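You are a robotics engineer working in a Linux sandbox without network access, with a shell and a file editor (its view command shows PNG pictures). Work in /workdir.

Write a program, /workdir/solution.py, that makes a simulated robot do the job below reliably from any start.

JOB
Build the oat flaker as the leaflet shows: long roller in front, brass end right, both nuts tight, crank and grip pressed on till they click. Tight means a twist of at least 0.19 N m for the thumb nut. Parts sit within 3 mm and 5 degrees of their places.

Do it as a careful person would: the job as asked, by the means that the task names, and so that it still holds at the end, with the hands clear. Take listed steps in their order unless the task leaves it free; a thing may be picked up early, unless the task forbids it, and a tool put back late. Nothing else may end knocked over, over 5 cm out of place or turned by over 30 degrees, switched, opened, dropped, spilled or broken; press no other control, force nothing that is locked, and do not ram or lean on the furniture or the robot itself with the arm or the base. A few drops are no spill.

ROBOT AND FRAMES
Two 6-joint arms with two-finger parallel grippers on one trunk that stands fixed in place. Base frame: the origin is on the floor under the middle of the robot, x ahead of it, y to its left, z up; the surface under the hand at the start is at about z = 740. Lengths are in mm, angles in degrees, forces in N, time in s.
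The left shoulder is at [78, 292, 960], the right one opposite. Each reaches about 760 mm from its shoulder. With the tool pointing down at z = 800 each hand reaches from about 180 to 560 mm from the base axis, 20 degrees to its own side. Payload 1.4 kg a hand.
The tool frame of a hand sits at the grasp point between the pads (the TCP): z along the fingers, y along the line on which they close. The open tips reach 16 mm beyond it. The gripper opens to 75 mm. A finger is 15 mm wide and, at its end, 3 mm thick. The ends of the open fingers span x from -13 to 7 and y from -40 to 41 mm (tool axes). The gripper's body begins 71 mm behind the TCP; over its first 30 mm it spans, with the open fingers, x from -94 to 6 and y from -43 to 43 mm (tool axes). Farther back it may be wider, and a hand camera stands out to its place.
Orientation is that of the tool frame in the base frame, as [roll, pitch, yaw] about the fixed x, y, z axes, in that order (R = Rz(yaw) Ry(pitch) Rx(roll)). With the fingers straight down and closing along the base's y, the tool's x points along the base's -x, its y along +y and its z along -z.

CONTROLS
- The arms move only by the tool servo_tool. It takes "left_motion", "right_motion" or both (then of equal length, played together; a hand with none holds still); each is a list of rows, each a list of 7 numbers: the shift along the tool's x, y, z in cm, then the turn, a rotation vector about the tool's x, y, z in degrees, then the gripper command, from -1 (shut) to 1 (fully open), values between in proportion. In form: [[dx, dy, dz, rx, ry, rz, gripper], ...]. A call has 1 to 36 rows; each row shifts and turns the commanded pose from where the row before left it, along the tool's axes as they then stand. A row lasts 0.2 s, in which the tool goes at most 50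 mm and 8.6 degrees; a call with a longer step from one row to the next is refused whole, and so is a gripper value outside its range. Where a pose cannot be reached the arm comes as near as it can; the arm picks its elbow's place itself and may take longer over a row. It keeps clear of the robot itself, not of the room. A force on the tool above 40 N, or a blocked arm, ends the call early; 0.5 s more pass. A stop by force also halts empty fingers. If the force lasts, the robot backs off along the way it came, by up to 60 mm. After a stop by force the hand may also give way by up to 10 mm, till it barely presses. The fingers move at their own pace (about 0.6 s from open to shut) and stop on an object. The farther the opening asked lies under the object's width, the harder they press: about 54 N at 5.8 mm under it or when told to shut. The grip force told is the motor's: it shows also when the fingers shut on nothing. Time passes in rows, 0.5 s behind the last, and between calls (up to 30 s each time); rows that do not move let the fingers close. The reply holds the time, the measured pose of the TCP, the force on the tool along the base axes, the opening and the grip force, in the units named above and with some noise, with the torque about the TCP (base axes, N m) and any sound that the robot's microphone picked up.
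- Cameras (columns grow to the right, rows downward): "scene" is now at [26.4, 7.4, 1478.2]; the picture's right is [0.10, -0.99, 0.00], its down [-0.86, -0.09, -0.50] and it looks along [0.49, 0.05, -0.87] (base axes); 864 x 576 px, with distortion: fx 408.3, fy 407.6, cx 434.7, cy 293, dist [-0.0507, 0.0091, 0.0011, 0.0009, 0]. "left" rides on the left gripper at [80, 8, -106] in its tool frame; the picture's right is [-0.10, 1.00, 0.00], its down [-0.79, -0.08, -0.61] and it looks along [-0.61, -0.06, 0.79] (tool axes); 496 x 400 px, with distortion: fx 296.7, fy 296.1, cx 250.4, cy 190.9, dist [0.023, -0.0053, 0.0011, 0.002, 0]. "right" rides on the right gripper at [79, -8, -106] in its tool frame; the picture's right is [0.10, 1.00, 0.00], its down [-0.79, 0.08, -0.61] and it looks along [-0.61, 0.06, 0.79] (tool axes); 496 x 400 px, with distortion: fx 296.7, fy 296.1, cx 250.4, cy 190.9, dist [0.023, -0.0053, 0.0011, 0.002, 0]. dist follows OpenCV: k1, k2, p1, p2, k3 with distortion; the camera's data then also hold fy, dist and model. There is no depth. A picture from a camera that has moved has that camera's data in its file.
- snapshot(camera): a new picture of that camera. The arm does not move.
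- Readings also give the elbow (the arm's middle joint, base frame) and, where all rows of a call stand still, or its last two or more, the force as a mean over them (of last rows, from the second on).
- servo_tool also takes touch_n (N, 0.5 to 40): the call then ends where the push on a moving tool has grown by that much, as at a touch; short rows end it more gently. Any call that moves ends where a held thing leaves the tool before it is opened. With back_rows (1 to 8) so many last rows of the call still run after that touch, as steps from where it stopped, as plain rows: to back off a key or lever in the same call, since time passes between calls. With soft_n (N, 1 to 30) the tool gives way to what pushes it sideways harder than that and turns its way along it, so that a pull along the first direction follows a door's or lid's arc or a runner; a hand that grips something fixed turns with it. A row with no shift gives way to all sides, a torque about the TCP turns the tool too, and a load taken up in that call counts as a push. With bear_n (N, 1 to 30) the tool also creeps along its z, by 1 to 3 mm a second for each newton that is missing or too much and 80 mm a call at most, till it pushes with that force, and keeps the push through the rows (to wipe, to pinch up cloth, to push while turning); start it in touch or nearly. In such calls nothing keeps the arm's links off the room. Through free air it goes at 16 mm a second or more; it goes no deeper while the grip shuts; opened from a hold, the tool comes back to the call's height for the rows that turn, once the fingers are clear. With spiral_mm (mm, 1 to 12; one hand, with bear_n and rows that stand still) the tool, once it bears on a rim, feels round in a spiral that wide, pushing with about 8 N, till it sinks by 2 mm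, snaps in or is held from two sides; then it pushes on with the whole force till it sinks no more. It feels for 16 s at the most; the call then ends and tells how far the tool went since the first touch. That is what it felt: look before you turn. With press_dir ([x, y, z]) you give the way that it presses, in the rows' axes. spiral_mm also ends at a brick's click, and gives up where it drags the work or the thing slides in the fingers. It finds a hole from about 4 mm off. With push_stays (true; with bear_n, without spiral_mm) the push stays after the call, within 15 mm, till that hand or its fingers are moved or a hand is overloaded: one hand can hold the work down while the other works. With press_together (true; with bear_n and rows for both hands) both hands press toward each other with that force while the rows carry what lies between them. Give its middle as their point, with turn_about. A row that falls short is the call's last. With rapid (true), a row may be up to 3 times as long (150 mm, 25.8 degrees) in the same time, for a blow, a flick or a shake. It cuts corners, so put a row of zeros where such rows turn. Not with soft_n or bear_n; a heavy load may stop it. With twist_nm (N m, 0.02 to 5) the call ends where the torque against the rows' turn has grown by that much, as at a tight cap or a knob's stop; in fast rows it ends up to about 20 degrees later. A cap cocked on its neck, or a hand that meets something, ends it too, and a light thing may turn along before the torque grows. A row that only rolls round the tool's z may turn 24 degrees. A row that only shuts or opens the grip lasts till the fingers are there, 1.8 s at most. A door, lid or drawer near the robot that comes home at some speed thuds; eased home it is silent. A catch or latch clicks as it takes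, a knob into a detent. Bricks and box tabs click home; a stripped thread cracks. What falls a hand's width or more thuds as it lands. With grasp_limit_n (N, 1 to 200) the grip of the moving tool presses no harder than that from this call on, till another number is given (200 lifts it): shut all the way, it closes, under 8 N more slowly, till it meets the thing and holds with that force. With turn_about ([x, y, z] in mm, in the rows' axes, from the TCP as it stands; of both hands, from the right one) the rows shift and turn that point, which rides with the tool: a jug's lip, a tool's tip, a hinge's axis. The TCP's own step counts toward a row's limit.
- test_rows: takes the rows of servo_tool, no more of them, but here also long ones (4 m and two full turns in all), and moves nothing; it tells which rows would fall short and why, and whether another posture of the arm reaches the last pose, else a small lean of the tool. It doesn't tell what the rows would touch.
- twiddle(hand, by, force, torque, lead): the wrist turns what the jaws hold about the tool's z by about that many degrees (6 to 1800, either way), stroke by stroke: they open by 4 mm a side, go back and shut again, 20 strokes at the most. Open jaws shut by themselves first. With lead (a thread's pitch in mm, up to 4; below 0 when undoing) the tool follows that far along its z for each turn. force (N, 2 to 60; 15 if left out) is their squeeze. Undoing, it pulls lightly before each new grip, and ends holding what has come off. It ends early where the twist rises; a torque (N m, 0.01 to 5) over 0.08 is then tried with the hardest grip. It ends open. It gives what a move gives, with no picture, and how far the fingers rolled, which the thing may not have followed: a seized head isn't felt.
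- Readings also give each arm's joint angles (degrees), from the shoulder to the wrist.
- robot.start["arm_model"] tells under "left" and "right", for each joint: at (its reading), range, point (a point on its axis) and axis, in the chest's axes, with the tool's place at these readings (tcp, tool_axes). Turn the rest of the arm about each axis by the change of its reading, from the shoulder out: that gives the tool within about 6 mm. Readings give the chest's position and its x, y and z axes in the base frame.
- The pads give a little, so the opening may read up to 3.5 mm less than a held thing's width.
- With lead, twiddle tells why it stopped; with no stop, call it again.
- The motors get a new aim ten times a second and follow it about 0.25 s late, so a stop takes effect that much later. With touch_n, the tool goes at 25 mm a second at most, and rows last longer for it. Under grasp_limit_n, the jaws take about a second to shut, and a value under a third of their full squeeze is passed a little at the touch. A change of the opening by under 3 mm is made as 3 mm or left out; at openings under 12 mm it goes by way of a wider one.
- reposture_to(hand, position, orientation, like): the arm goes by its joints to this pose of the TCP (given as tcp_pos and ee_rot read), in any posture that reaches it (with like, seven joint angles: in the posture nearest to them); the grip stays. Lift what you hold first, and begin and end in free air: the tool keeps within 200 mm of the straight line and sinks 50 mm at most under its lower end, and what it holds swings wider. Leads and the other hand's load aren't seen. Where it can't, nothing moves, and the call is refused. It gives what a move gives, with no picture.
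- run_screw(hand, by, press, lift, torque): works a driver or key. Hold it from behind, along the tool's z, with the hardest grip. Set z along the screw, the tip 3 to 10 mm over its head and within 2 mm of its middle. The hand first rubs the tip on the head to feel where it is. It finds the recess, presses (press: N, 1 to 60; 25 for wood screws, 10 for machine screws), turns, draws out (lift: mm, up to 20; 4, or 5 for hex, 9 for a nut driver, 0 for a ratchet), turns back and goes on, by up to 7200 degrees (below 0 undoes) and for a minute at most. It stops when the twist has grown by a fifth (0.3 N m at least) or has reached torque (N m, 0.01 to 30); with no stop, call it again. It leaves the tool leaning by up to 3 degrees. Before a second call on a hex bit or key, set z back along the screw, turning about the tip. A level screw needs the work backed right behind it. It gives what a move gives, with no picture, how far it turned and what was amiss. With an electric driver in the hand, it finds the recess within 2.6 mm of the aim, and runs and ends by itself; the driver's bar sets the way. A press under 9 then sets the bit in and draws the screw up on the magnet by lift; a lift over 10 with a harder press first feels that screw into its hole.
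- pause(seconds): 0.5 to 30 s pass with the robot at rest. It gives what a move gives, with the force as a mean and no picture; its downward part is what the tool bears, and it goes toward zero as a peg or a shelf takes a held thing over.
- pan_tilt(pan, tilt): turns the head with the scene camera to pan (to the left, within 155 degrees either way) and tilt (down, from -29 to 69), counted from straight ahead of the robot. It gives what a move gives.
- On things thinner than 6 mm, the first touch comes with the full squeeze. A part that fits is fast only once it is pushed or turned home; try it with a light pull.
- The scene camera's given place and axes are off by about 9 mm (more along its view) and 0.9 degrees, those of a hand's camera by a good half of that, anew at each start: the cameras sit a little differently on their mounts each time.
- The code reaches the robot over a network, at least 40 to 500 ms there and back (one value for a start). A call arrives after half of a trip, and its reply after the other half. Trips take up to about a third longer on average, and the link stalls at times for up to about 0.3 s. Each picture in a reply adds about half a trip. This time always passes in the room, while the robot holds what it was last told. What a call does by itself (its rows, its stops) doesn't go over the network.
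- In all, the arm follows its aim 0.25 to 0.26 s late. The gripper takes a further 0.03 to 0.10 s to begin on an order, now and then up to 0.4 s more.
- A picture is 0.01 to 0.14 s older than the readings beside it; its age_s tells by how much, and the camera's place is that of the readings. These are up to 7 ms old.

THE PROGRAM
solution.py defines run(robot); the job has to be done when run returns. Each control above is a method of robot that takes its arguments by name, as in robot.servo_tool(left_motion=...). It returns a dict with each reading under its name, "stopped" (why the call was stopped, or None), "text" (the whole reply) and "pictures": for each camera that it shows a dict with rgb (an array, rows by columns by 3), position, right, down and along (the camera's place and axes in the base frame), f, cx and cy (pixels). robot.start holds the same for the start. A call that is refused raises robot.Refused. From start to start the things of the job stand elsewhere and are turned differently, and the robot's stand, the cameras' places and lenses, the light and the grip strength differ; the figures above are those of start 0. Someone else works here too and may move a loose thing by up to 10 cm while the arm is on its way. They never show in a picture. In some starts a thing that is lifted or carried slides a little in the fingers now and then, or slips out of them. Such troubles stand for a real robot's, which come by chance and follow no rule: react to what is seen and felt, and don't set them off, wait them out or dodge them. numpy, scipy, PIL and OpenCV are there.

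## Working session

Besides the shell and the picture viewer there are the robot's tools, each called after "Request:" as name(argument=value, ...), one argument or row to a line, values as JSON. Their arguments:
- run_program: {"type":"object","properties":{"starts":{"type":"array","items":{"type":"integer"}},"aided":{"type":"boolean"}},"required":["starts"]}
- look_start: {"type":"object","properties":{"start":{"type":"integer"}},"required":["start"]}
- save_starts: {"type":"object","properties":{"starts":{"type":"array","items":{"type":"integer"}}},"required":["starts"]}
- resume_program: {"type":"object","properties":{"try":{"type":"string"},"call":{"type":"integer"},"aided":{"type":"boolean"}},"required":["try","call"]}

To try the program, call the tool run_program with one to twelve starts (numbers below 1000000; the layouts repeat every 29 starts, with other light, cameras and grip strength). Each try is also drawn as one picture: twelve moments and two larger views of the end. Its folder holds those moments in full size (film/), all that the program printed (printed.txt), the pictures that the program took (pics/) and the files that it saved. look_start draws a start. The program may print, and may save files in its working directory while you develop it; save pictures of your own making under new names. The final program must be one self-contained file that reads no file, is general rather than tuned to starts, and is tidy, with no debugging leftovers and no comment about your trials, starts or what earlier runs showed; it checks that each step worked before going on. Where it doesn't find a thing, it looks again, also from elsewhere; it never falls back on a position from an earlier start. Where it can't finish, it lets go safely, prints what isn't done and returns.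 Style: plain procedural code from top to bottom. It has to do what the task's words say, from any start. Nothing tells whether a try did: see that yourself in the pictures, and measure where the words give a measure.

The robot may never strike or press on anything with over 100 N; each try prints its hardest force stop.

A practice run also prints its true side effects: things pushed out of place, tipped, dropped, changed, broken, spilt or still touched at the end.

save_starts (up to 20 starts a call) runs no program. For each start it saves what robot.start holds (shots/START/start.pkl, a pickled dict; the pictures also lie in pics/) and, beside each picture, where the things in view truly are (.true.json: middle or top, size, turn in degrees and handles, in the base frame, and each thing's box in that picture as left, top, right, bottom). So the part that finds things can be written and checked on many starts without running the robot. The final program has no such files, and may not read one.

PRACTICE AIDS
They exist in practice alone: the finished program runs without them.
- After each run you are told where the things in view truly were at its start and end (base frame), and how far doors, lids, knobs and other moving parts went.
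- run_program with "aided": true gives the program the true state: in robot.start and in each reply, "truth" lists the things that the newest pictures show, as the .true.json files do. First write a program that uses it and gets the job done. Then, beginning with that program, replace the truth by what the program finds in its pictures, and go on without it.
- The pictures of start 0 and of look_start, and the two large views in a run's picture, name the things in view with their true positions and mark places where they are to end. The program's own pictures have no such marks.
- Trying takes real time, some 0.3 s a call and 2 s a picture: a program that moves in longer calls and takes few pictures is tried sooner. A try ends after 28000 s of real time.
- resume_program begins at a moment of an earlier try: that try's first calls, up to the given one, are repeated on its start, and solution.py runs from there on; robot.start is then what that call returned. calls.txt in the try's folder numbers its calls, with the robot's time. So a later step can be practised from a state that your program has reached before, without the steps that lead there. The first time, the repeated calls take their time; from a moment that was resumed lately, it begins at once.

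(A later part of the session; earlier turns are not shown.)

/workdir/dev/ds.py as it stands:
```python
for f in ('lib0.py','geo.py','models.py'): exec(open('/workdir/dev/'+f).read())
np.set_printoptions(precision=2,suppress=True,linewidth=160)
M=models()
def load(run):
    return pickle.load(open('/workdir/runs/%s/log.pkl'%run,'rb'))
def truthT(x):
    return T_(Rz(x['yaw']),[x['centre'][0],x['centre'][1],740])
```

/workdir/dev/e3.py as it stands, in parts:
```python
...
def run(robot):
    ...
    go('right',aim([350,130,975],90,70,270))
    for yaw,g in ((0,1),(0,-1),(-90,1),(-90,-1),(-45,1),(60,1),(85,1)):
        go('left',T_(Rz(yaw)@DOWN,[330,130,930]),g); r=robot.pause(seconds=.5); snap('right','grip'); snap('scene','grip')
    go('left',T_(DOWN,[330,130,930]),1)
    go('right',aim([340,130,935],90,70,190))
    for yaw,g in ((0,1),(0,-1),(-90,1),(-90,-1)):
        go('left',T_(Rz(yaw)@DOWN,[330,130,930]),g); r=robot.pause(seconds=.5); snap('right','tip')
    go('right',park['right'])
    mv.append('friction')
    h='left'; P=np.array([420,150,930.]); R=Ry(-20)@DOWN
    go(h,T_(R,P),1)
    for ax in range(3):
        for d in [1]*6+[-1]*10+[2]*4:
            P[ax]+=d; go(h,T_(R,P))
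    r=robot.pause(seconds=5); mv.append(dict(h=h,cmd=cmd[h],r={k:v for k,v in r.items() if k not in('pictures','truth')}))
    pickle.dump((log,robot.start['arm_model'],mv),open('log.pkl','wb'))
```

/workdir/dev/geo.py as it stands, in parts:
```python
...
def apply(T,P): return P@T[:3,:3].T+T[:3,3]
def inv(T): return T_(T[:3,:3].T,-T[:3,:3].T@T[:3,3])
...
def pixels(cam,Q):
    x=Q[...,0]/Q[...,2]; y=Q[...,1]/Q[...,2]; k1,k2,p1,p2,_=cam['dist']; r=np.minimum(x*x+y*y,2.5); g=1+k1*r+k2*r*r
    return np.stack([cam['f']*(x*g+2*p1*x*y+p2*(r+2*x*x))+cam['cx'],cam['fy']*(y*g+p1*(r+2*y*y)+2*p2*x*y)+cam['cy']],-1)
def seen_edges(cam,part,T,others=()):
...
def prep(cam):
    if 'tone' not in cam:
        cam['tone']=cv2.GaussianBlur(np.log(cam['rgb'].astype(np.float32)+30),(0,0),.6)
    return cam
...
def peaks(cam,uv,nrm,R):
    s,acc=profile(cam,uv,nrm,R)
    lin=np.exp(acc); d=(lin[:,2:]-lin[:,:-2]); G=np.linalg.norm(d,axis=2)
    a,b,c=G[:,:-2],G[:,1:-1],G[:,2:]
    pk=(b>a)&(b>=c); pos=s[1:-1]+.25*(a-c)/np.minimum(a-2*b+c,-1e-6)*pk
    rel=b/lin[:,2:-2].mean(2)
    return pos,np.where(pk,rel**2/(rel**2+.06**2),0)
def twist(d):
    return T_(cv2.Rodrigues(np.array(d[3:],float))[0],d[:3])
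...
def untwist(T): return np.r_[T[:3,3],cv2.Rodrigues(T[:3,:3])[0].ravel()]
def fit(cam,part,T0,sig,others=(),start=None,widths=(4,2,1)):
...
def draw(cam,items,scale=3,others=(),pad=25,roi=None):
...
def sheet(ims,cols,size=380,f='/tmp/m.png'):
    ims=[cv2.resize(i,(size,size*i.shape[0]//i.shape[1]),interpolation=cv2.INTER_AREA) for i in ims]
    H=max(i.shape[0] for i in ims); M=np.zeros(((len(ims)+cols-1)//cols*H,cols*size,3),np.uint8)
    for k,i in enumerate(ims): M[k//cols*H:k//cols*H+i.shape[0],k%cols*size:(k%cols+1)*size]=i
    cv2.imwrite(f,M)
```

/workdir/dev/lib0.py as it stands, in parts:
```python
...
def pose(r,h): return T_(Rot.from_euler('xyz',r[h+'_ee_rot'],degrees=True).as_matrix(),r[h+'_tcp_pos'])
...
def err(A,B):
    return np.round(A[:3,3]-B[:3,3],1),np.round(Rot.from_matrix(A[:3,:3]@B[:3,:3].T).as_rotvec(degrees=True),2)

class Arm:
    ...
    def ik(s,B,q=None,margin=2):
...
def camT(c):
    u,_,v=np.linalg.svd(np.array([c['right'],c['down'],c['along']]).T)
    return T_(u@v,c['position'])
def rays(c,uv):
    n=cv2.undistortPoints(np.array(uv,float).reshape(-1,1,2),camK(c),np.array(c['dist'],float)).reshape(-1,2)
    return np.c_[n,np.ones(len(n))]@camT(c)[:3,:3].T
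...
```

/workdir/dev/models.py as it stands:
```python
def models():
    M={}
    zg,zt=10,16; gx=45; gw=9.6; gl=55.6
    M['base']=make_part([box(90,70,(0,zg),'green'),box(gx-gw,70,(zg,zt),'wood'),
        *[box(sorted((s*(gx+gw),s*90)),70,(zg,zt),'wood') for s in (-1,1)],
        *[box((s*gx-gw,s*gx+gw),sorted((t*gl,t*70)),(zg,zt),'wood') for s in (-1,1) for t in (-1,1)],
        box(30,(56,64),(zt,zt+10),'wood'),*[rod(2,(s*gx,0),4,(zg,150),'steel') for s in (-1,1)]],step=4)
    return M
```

```bash
cd /workdir/dev; cat > t.py <<'E'
exec(open('ds.py').read())
log,am,mv=load('007_start18')
k=mv.index('friction')
print([m.get('short',0) for m in mv[:k]])
a=Arm(am['left'],np.array([0,0,960.]))
for m in mv[k+1:]:
    T=pose(m['r'],'left'); qc=a.ik(m['cmd'])[0]; qm=a.ik(T,qc)[0]
    print(m['cmd'][:3,3],T[:3,3]-m['cmd'][:3,3],qm-qc,m['r']['left_ft_force'])
ims=[np.clip(255*(l['pic']['rgb'][::-1,::-1,::-1]/255.)**.55,0,255).astype(np.uint8) for l in log if l['h']=='right']
sheet([ims[i] for i in (0,2,3,7,8,9)],3,496)
E
python3 t.py
```

```text
[0, 0, 0, 0, 0, 0, 0, 0, 0, 0, 0, 0, 0, 0, 0, 1, 0, 0]
[420. 150. 930.] [-51.   64.6   0. ] [ -5.72 -10.63  12.48   7.74   9.7   39.54] [1.7, -0.7, -0.7]
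[421. 150. 930.] [-0.8  3.8  0.8] [-0.29 -0.72  0.83 -0.31  0.53  0.54] [-6.0, 3.0, -2.8]
[422. 150. 930.] [-0.1  4.1  1.1] [-0.36 -0.71  0.76 -0.37  0.51  0.36] [-2.5, 1.3, -0.7]
[423. 150. 930.] [0.2 4.7 0.8] [-0.44 -0.77  0.92 -0.57  0.56  0.37] [-2.9, 0.0, 1.2]
[424. 150. 930.] [0.8 4.2 1.2] [-0.43 -0.74  0.81 -0.62  0.51  0.37] [2.9, -1.5, -0.5]
[425. 150. 930.] [0.4 3.4 1.4] [-0.3  -0.76  0.8  -0.6   0.48  0.3 ] [-1.5, 0.5, 0.2]
[426. 150. 930.] [0.2 3.2 0.7] [-0.22 -0.73  0.91 -0.69  0.6   0.38] [-1.8, 0.3, 0.2]
[425. 150. 930.] [1.1 3.  0.9] [-0.25 -0.54  0.61 -0.58  0.59  0.35] [-0.1, -0.1, -0.3]
[424. 150. 930.] [2.1 3.  0.9] [-0.31 -0.34  0.34 -0.52  0.57  0.3 ] [0.0, -0.6, -0.2]
[423. 150. 930.] [2.8 2.7 0.8] [-0.31 -0.18  0.15 -0.51  0.54  0.2 ] [1.7, -1.1, -0.1]
[422. 150. 930.] [ 2.1  3.2 -0.7] [-0.34 -0.11  0.37 -0.57  0.55  0.2 ] [0.4, -1.1, 0.5]
[421. 150. 930.] [ 2.4  3.2 -0.6] [-0.38  0.02  0.16 -0.42  0.47  0.08] [2.7, -0.4, 1.6]
[420. 150. 930.] [ 1.7  3.7 -0.7] [-0.41 -0.16  0.42 -0.5   0.46  0.05] [2.3, -1.0, -0.2]
[419. 150. 930.] [1.7 4.1 0.1] [-0.45 -0.31  0.44 -0.48  0.49  0.01] [4.7, -2.0, 0.0]
[418. 150. 930.] [ 2.4  3.7 -0.2] [-0.46 -0.05  0.16 -0.37  0.41 -0.09] [1.3, -0.6, 0.3]
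[417. 150. 930.] [ 1.8  3.3 -0.5] [-0.36 -0.12  0.32 -0.45  0.44  0.  ] [2.0, -0.2, 1.0]
[416. 150. 930.] [ 1.3  4.2 -0.7] [-0.46 -0.29  0.59 -0.56  0.41 -0.09] [2.5, -0.4, 0.9]
[418. 150. 930.] [ 0.   4.  -0.4] [-0.35 -0.54  0.85 -0.56  0.45  0.01] [-1.4, 0.8, -2.1]
[420. 150. 930.] [-0.2  3.5  0.9] [-0.29 -0.88  1.06 -0.76  0.43  0.12] [-2.5, 0.8, -0.7]
[422. 150. 930.] [0.  3.4 1.3] [-0.26 -0.92  1.05 -0.78  0.5   0.22] [-2.7, 1.1, -1.0]
[424. 150. 930.] [0.  2.9 1.7] [-0.22 -1.01  1.1  -0.87  0.46  0.25] [-1.5, 0.5, 0.4]
[424. 151. 930.] [0.1 2.1 1.7] [-0.11 -0.91  0.96 -0.8   0.53  0.45] [-1.9, -0.5, 0.3]
[424. 152. 930.] [0.1 1.3 1.7] [-0.01 -0.85  0.88 -0.8   0.49  0.36] [-5.5, 2.0, -2.0]
[424. 153. 930.] [0.7 1.7 1.6] [-0.1  -0.76  0.78 -0.79  0.49  0.37] [-1.3, -0.4, -0.4]
[424. 154. 930.] [0.8 1.2 1.8] [ 0.01 -0.67  0.61 -0.66  0.62  0.47] [-1.1, -0.4, -0.3]
[424. 155. 930.] [1.  1.3 1.5] [-0.02 -0.63  0.62 -0.72  0.61  0.45] [0.6, -0.7, 1.5]
[424. 156. 930.] [0.4 1.5 0.4] [-0.01 -0.53  0.71 -0.69  0.6   0.39] [-1.9, 0.7, -0.4]
[424. 155. 930.] [0.  1.2 0.6] [ 0.05 -0.6   0.76 -0.67  0.58  0.35] [-3.6, 2.6, -0.3]
[424. 154. 930.] [0.5 3.3 0.6] [-0.27 -0.68  0.87 -0.73  0.52  0.15] [-0.2, 0.0, -0.1]
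[424. 153. 930.] [0.4 3.4 0.8] [-0.28 -0.72  0.88 -0.71  0.48  0.04] [-1.4, 1.0, -0.5]
[424. 152. 930.] [0.5 3.8 0.9] [-0.38 -0.78  0.94 -0.76  0.36 -0.06] [-2.5, 0.9, -0.5]
[424. 151. 930.] [0.3 4.3 1. ] [-0.43 -0.87  1.03 -0.78  0.34 -0.12] [-1.2, 0.4, -0.1]
[424. 150. 930.] [0.1 3.9 1.2] [-0.39 -0.99  1.18 -0.92  0.31 -0.09] [-2.3, 0.5, -1.1]
[424. 149. 930.] [1.2 3.7 1.9] [-0.42 -0.79  0.74 -0.7   0.3  -0.12] [-1.7, 0.4, -0.9]
[424. 148. 930.] [0.7 3.9 1.8] [-0.46 -0.94  0.97 -0.82  0.19 -0.17] [-1.8, 1.7, -0.1]
[424. 147. 930.] [0.6 4.4 1.9] [-0.52 -1.01  1.04 -0.83  0.18 -0.22] [-2.2, 1.2, -0.1]
[424. 146. 930.] [1.4 4.  1.4] [-0.51 -0.8   0.88 -0.87  0.18 -0.22] [-1.5, 1.0, -1.2]
[424. 148. 930.] [1.5 2.5 1.6] [-0.31 -0.64  0.61 -0.73  0.27  0.07] [5.7, -2.1, 1.1]
[424. 150. 930.] [1.3 1.2 1. ] [-0.14 -0.45  0.48 -0.65  0.32  0.35] [0.2, -1.6, 0.3]
[424. 152. 930.] [1.5 0.9 0.7] [-0.09 -0.27  0.28 -0.52  0.35  0.32] [1.4, -1.6, -0.1]
[424. 154. 930.] [1.  1.6 0.1] [-0.09 -0.25  0.37 -0.45  0.53  0.43] [-0.8, 0.1, -0.9]
[424. 154. 931.] [ 0.6  1.8 -0.7] [-0.11 -0.24  0.52 -0.52  0.49  0.43] [4.6, -2.3, 0.4]
[424. 154. 932.] [ 0.1  1.8 -2.1] [-0.1  -0.21  0.79 -0.72  0.45  0.45] [0.6, -0.6, -0.7]
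[424. 154. 933.] [ 0.2  1.6 -1.8] [-0.08 -0.18  0.69 -0.64  0.46  0.47] [0.1, -0.7, -2.0]
[424. 154. 934.] [ 0.4  2.1 -2. ] [-0.14 -0.07  0.57 -0.52  0.47  0.33] [-0.1, -0.1, -1.0]
[424. 154. 935.] [ 0.4  1.9 -1.9] [-0.11 -0.06  0.53 -0.49  0.47  0.36] [0.1, -0.9, -1.2]
[424. 154. 936.] [ 0.1  2.  -1.8] [-0.11 -0.13  0.6  -0.49  0.48  0.36] [-1.2, 1.0, -1.9]
[424. 154. 935.] [ 0.2  1.9 -0.8] [-0.1  -0.13  0.37 -0.26  0.48  0.37] [-0.9, -0.1, -0.7]
[424. 154. 934.] [0.3 1.9 0.2] [-0.11 -0.14  0.16 -0.04  0.48  0.36] [1.4, 0.0, 0.2]
[424. 154. 933.] [0.2 2.1 0.7] [-0.15 -0.31  0.29 -0.14  0.41  0.3 ] [1.4, -1.0, 0.6]
[424. 154. 932.] [0.5 2.4 1.2] [-0.21 -0.29  0.15 -0.01  0.42  0.35] [-0.9, -0.5, -1.2]
[424. 154. 931.] [-0.1  2.3  0.5] [-0.12 -0.35  0.38 -0.15  0.51  0.34] [1.9, -1.6, -0.6]
[424. 154. 930.] [-0.1  2.4  1.5] [-0.14 -0.39  0.21  0.06  0.5   0.32] [0.1, 0.4, 0.8]
[424. 154. 929.] [0.3 1.8 1.9] [-0.1  -0.39  0.13  0.02  0.49  0.44] [-0.1, -0.9, 0.0]
[424. 154. 928.] [0.2 2.2 1. ] [-0.15 -0.41  0.36 -0.2   0.48  0.39] [-1.6, 1.6, -1.0]
[424. 154. 927.] [0.2 2.  1.7] [-0.12 -0.42  0.22 -0.05  0.45  0.32] [1.3, -1.0, 0.1]
[424. 154. 926.] [0.3 1.6 1.9] [-0.09 -0.49  0.29 -0.17  0.41  0.33] [0.6, -0.2, 1.4]
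[424. 154. 928.] [0.5 2.  0. ] [-0.16 -0.41  0.62 -0.57  0.42  0.37] [0.2, -0.1, -0.5]
[424. 154. 930.] [-0.1  2.1 -1.7] [-0.12 -0.37  0.93 -0.81  0.45  0.33] [-0.4, 0.6, -1.5]
[424. 154. 932.] [-0.1  2.3 -1.8] [-0.12 -0.27  0.8  -0.65  0.51  0.34] [-0.2, 0.5, -0.7]
[424. 154. 934.] [ 0.2  2.4 -1.8] [-0.15 -0.22  0.74 -0.64  0.5   0.31] [0.0, 1.2, -0.5]
[424. 154. 934.] [ 0.4  2.3 -1.6] [-0.19 -0.21  0.68 -0.62  0.43  0.37] [-0.7, 0.2, -1.1]
```

View /tmp/m.png

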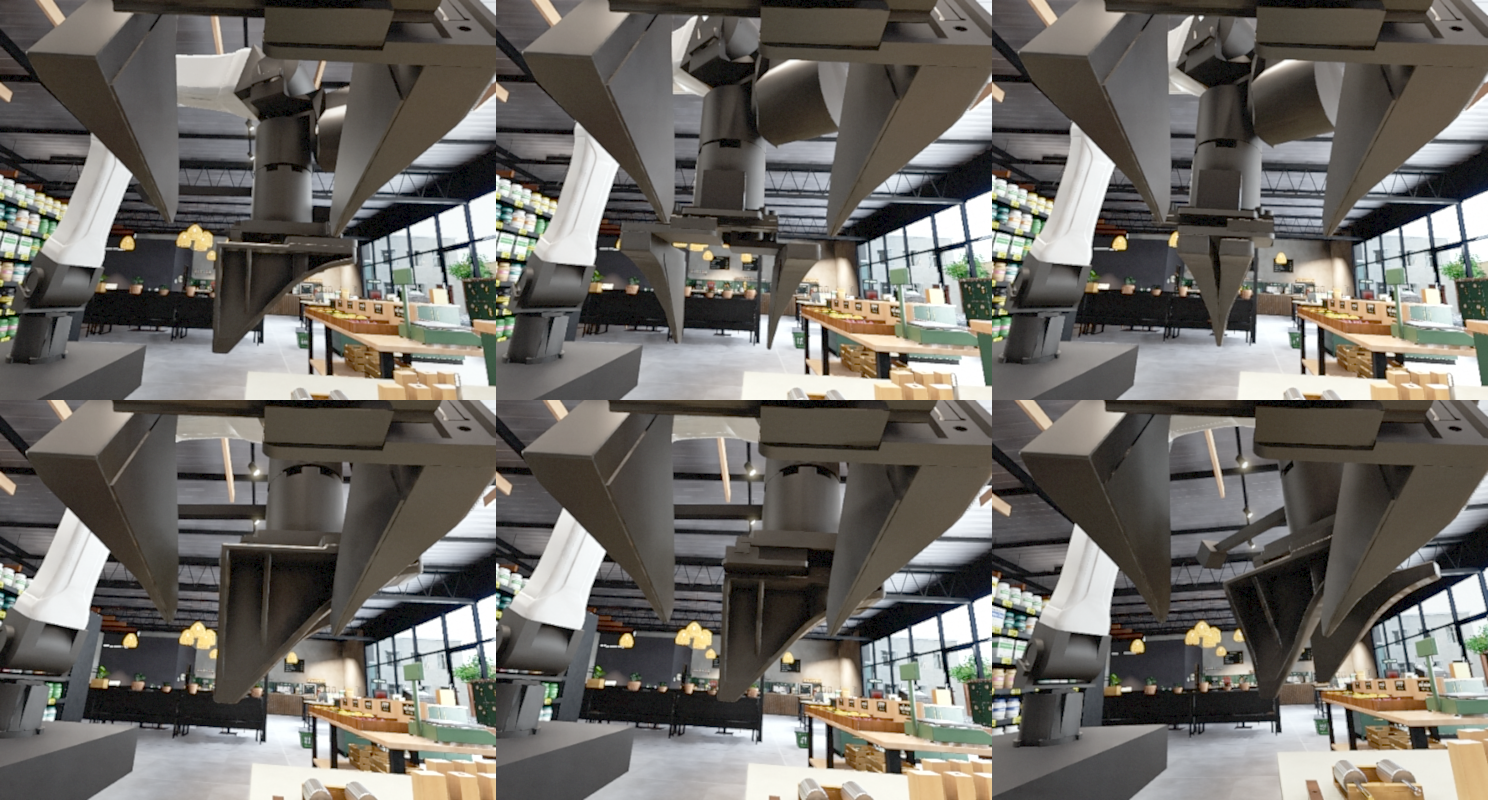

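```bash
cd /workdir/dev
cat > t.py <<'E'
exec(open('ds.py').read())
log,am,mv=load('007_start18')
print([l for m in mv if m!='friction' and m.get('short') for l in m['r']['text'].split('\n') if not l.startswith(('left_','right_','chest','head'))])
log,am,mv=load('006_start24')
ims=[]
for l in log:
    if l['tag']!='fingers' or l['h']!='left': continue
    c=l['pic']
    im=np.clip(255*(c['rgb'][:,:,::-1]/255.)**.5,0,255).astype(np.uint8)
    im=cv2.resize(im[140:400],None,fx=3,fy=3,interpolation=cv2.INTER_CUBIC)
    for x in range(0,496,20): cv2.line(im,(x*3+1,0),(x*3+1,8),(0,0,255)); cv2.putText(im,str(x),(x*3-10,20),0,.35,(0,0,255))
    for y in range(140,400,20): cv2.line(im,(0,(y-140)*3+1),(8,(y-140)*3+1),(0,0,255)); cv2.putText(im,str(y),(10,(y-140)*3+4),0,.35,(0,0,255))
    ims.append(im)
cv2.imwrite('/tmp/m.png',np.vstack([ims[0],ims[1]]))
E
python3 t.py
```

```text
['time_s: 59.0', 'left hand out of reach, approached as far as the arm can: row 9 (row 9: the arm would meet the other arm; short by 0.0 mm and 3.0 degrees)', "left joints allow a turn about the tool's z of: [0.0, -130.0]", 'time_s: 71.8', "left joints allow a turn about the tool's z of: [190.0, -50.0]"]
```

View /tmp/m.png

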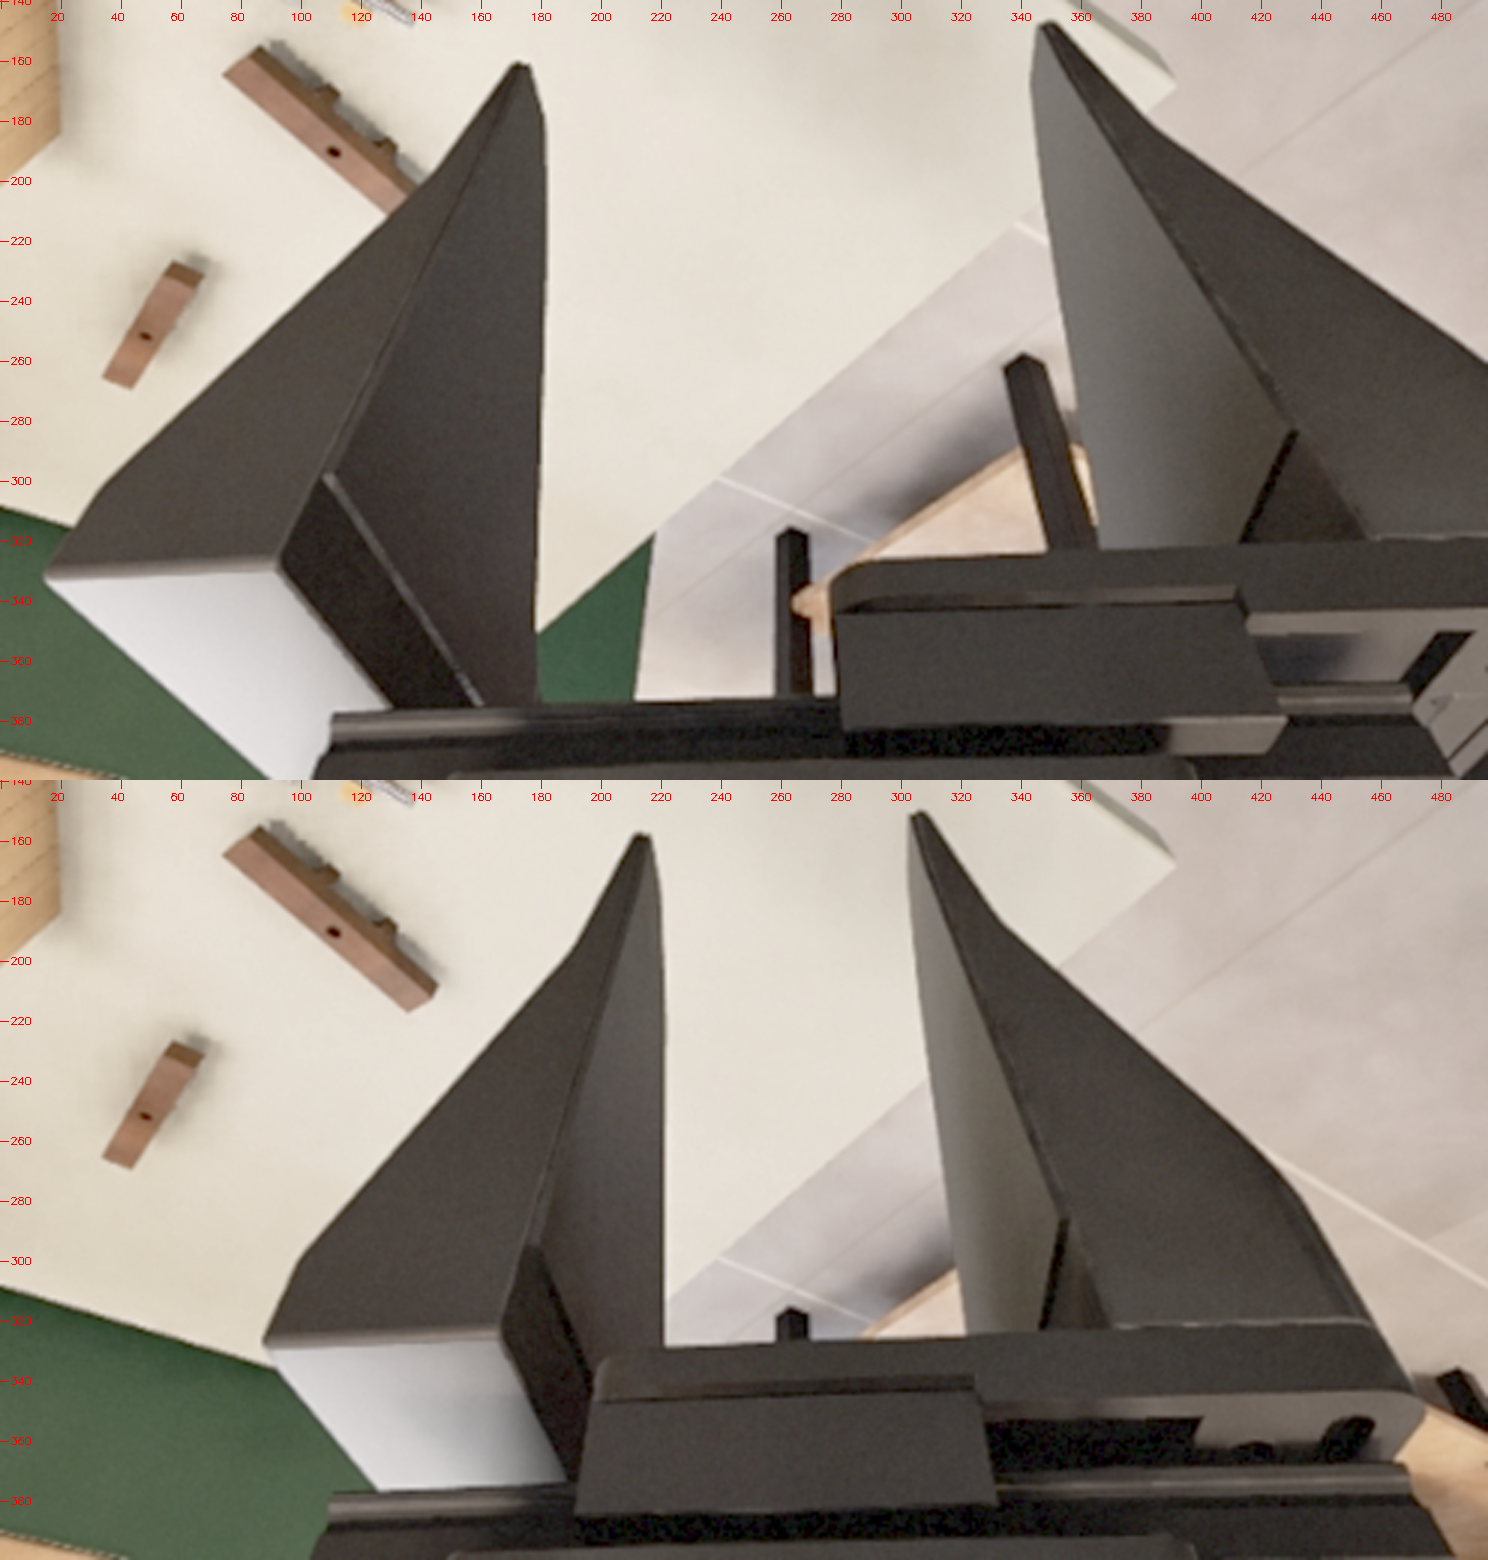

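```bash
cd /workdir/dev; cat > fing.py <<'E'
exec(open('ds.py').read())
from scipy.optimize import least_squares
from scipy.sparse import lil_matrix
obs=[];keys=[]
for run in ('006_start11','006_start24','006_start1'):
    for l in load(run)[0]:
        if l['tag']=='fingers': obs.append(((run,l['h']),l['pic'],l['r'][l['h']+'_grip_width'],inv(pose(l['r'],l['h']))@camT(l['pic'])))
for s in range(32):
    d=pickle.load(open('../shots/%d/start.pkl'%s,'rb'))
    for h in ('left','right'): obs.append(((s,h),d['pictures'][h],d[h+'_grip_width'],inv(pose(d,h))@camT(d['pictures'][h])))
for h in ('left','right'):
    X=np.array([o[3] for o in obs[18:] if o[0][1]==h]); print(h,X.mean(0)[:3].round(4).tolist(),X.std(0)[:3,3])
    m=X.mean(0); u,_,v=np.linalg.svd(m[:3,:3]); m[:3,:3]=u@v
    obs=[(o[0],o[1],o[2],m if o[0][1]==h else o[3]) for o in obs]
keys=sorted({o[0] for o in obs},key=str)
c=obs[6][1]; Tc=obs[6][3]
def tri(a,b,s):
    cc=dict(c,position=Tc[:3,3],right=Tc[:3,0],down=Tc[:3,1],along=Tc[:3,2]); d=rays(cc,[a,b]); o=[Tc[:3,3]-[0,s*37.5,0],Tc[:3,3]-[0,s*19,0]]
    t=np.linalg.lstsq(np.c_[d[0],-d[1]],o[1]-o[0],rcond=None)[0]; return o[0]+d[0]*t[0]
for a,b,s in [((173.5,160.5),(214,157.5),-1),((143,199),(191,196),-1),((34,302),(100,299),-1),((14,332),(88,327),-1),((92,328),(166,324),-1),((349,147),(306,150.5),1),((384,182),(334,188),1),((277,333),(198,335),1),((281,382),(191,385),1),((132,285),(132,285),1),((181,179),(219,176),-1),((343,166),(302.5,168),1)]:
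    print(a,tri(a,b,s))
pickle.dump(obs,open('/tmp/fobs.pkl','wb'))
E
python3 fing.py
```

```text
left [[-0.0973, -0.7871, -0.6091, 79.3072], [0.9953, -0.077, -0.0595, 7.7518], [-0.0, -0.612, 0.7909, -105.1085]] [1.32 0.4  1.38]
right [[0.0976, -0.7872, -0.6089, 79.4766], [0.9952, 0.0772, 0.0597, -7.8064], [0.0, -0.6118, 0.791, -105.8627]] [0.33 0.32 0.19]
(173.5, 160.5) [11.88  3.75  9.34]
(143, 199) [ 12.17  -2.3  -17.78]
(34, 302) [ 11.65 -20.54 -59.14]
(14, 332) [ 13.51 -18.94 -68.36]
(92, 328) [ 11.97  -0.39 -67.68]
(349, 147) [11.33  6.65  9.04]
(384, 182) [  8.93  13.65 -14.55]
(277, 333) [ 11.04 -30.3  -70.78]
(281, 382) [ 11.41 -30.23 -80.87]
(132, 285) [  82.2   -28.06 -107.22]
(181, 179) [ 0.07  3.92 11.4 ]
(343, 166) [ 0.53  5.47 10.63]
```

```bash
cd /workdir/dev; cat >> geo.py <<'E'
def response(cam):
    "edge strength for each of 12 directions of the normal"
    if 'resp' not in cam:
        t=prep(cam)['tone']; gx=cv2.Sobel(t,cv2.CV_32F,1,0,scale=1/8); gy=cv2.Sobel(t,cv2.CV_32F,0,1,scale=1/8)
        xx,yy,xy=(gx*gx).sum(2),(gy*gy).sum(2),(gx*gy).sum(2); tot=xx+yy+1e-9; out=[]
        for a in np.arange(12)*np.pi/12:
            g=np.float32(np.cos(a)**2)*xx+np.float32(np.sin(a)**2)*yy+np.float32(np.sin(2*a))*xy
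            g=np.sqrt(np.maximum(g,0)); s=(g*g/tot)**2
            out.append(cv2.GaussianBlur(g/(g+np.float32(.08))*s*s,(0,0),.8))
        cam['resp']=np.array(out)
    return cam['resp']
def score_poses(cam,part,T,Ts,others=(),most=160):
    idx,uv,nrm,L=seen_edges(cam,part,T,others)
    if len(idx)<6: return np.zeros(len(Ts))
    k=np.unique(np.searchsorted(np.cumsum(L),np.linspace(0,L.sum(),most,endpoint=False)))
    resp=response(cam); H,W=resp.shape[1:]
    b=np.round(np.arctan2(nrm[k,1],nrm[k,0])*12/np.pi).astype(int)%12
    Q=part['edge'][idx[k],:3]@Ts[:,:3,:3].transpose(0,2,1)+Ts[:,None,:3,3]
    p=np.round(pixels(cam,Q)).astype(int)
    return resp[b,np.clip(p[...,1],0,H-1),np.clip(p[...,0],0,W-1)].mean(1)
def shifts(T,lat,dep,step,dstep=None):
    "poses T moved across and along the line of sight"
    z=T[:3,3]/np.linalg.norm(T[:3,3]); x=np.cross([0,1,0],z); x/=np.linalg.norm(x); y=np.cross(z,x)
    a=np.arange(-lat,lat+1e-6,step); d=np.arange(-dep,dep+1e-6,dstep or 1)
    g=np.array(np.meshgrid(a,a,d)).reshape(3,-1).T
    Ts=np.repeat(T[None],len(g),0); Ts[:,:3,3]+=g@np.array([x,y,z]); return Ts
E
cat > fing2.py <<'E'
exec(open('ds.py').read())
from scipy.optimize import least_squares
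from scipy.sparse import lil_matrix
obs=pickle.load(open('/tmp/fobs.pkl','rb'))
keys=sorted({o[0] for o in obs},key=str)
MOUNT={'right':np.array([[0.0976,-0.7872,-0.6089,79.5],[0.9952,0.0772,0.0597,-7.8],[0,-0.6118,0.791,-105.8],[0,0,0,1]])}
MOUNT['left']=np.diag([1,-1,1,1.])@MOUNT['right']@np.diag([-1,1,1,1.])
V0=np.array([(7,2.8,16),(7,7.5,-9),(7,25,-51),(7,25,-61),(7,0,16),(-4.5,0,16),(-14,0,0),(-28,0,-20),(-48,0,-42)],float)
SEG=[(0,1,10),(1,2,14),(2,3,3),(0,4,2),(4,5,4),(5,6,5),(6,7,6),(7,8,6)]
def samples(V,w):
    P=[];t=[]
    for s in (-1,1):
        U=V*[1,s,1]+[0,s*w/2,0]
        for a,b,n in SEG:
            f=(np.arange(n)+.5)[:,None]/n; P.append(U[a]+(U[b]-U[a])*f); t.append(np.tile((U[b]-U[a])/np.linalg.norm(U[b]-U[a]),(n,1)))
    return np.vstack(P),np.vstack(t)
def fpart(V,w):
    P,t=samples(V,w)
    if w<10: k=np.tile(np.concatenate([[b<5]*n for a,b,n in SEG]),2)
    else: k=np.ones(len(P),bool)
    e=np.c_[P,t,np.zeros((len(P),7)),np.arange(len(P)),np.full(len(P),3.)][k]
    return dict(edge=e,mid=np.zeros(3),radius=0)
D={}
for k in keys:
    o=[o for o in obs if o[0]==k][0]; p=fpart(V0,o[2]); T=inv(MOUNT[k[1]])
    Ts=shifts(T,15,24,.75,3); sc=score_poses(o[1],p,T,Ts); S=Ts[sc.argmax()]; o[1].pop('resp')
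    T2,q,_=fit(o[1],p,T,np.array([8,8,8,.5,.5,.5]),start=S,widths=(3,2,1.5)); D[k]=untwist(inv(T)@T2)
V=V0.copy()
for it,w in enumerate((3,2,1.5,1,1)):
    meas=[]
    for k,c,wd,_ in obs:
        p=fpart(V,wd); T=inv(MOUNT[k[1]])@twist(D[k]); prep(c)
        idx,uv,nrm,L=seen_edges(c,p,T); pos,st=peaks(c,uv,nrm,int(2.5*w+1)); sc=st*np.exp(-.5*(pos/w)**2); j=sc.argmax(1); i=np.arange(len(j)); ok=sc[i,j]>.3
        meas.append((k,c,wd,p['edge'][idx[ok],13].astype(int),(uv+nrm*pos[i,j][:,None])[ok],nrm[ok]))
    n=V.size
    def res(x):
        V=x[:n].reshape(-1,3); out=[]; S={}
        for k,c,wd,idx,uv,nrm in meas:
            j=n+6*keys.index(k); T=inv(MOUNT[k[1]])@twist(x[j:j+6])
            if wd not in S: S[wd]=samples(V,wd)[0]
            r=((pixels(c,apply(T,S[wd][idx]))-uv)*nrm).sum(1)/.4; out.append(np.sign(r)*np.sqrt(2*np.log1p(r*r/2)))
        out.append((x[n:].reshape(-1,6)/np.r_[5,5,5,[.007]*3]).ravel())
        sg=np.full(V.shape,3.); sg[[0,4,5],2]=.1; sg[4,:2]=.05; sg[6:,2]=.1
        out.append(((V-V0)/sg).ravel()); return np.concatenate(out)
    x=np.r_[V.ravel(),np.concatenate([D[k] for k in keys])]; N=len(res(x)); Sp=lil_matrix((N,len(x))); a=0
    for m in meas:
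        j=n+6*keys.index(m[0]); Sp[a:a+len(m[3]),:n]=1; Sp[a:a+len(m[3]),j:j+6]=1; a+=len(m[3])
    for j in range(n,len(x)): Sp[a,j]=1; a+=1
    for j in range(n): Sp[a,j]=1; a+=1
    from scipy.optimize._numdiff import approx_derivative
    for g in range(4):
        J=approx_derivative(res,x,method='2-point',sparsity=Sp,abs_step=1e-5); r=res(x)
        x=x-np.linalg.solve((J.T@J).toarray(),J.T@r)
    V=x[:n].reshape(-1,3)
    for j,k in enumerate(keys): D[k]=x[n+6*j:n+6*j+6]
    print(it,np.median(np.abs(res(x)))*.4,sum(len(m[3]) for m in meas)/len(meas))
print(V.round(2).tolist())
for h in MOUNT:
    X=np.array([untwist(inv(MOUNT[h])@twist(D[k])@MOUNT[h]) for k in keys if k[1]==h])*np.r_[1,1,1,[57.3]*3]; print(h,X.mean(0),X.std(0))
for k in keys:
    if k[0] in ('006_start11','006_start24','006_start1',11,24,1): print(k,D[k]*np.r_[1,1,1,[57.3]*3])
pickle.dump((V,D),open('/tmp/fres.pkl','wb'))
sheet([draw(o[1],[(fpart(V,o[2]),inv(MOUNT[o[0][1]])@twist(D[o[0]]))],2,pad=None)[200:520] for o in (obs[6],obs[10],obs[20],obs[33])],2,740)
E
time python3 fing2.py
```

```text
0 0.12817357817742103 95.1219512195122
1 0.10755139738322761 91.85365853658537
2 0.10535964251518211 91.84146341463415
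3 0.09764243928171708 88.64634146341463
4 0.09849191629044524 88.79268292682927
[[7.75, 2.5, 15.94], [8.94, 6.65, -12.86], [9.81, 23.29, -55.11], [5.63, 24.97, -60.0], [6.99, -0.03, 15.97], [-3.64, -0.03, 15.98], [-17.03, -0.11, 0.09], [-35.04, 1.11, -19.99], [-53.33, 2.05, -41.99]]
right [0.18 2.45 0.98 0.02 0.05 0.06] [3.02 2.62 6.27 0.26 0.32 0.29]
left [ 0.94  1.18  1.03 -0.01 -0.18  0.  ] [2.94 2.75 5.17 0.27 0.25 0.38]
('006_start1', 'left') [ 0.5  -2.82  2.25  0.68  0.47  0.21]
('006_start1', 'right') [-0.71  0.19 -0.66  0.28 -0.07  0.32]
('006_start11', 'left') [-5.81  5.18  4.    0.37  0.17 -0.32]
('006_start11', 'right') [-5.26 -1.8   6.96  0.37  0.26  0.31]
('006_start24', 'left') [ 4.62  4.89 -7.45 -0.14  0.05  0.45]
('006_start24', 'right') [-3.95 -0.23  6.06  0.29  0.04  0.35]
(1, 'left') [ 0.39 -2.8   2.4   0.58  0.38  0.14]
(1, 'right') [-0.72  0.07 -0.82  0.03  0.05 -0.08]
(11, 'left') [-5.94  5.22  4.23  0.29  0.23 -0.32]
(11, 'right') [-5.43 -1.86  7.18  0.26  0.28  0.15]
(24, 'left') [ 4.54  4.88 -7.3  -0.2   0.08  0.4 ]
(24, 'right') [-4.03 -0.3   6.15  0.17  0.07  0.14]
real	0m18.176s
user	0m15.568s
sys	0m2.902s
```

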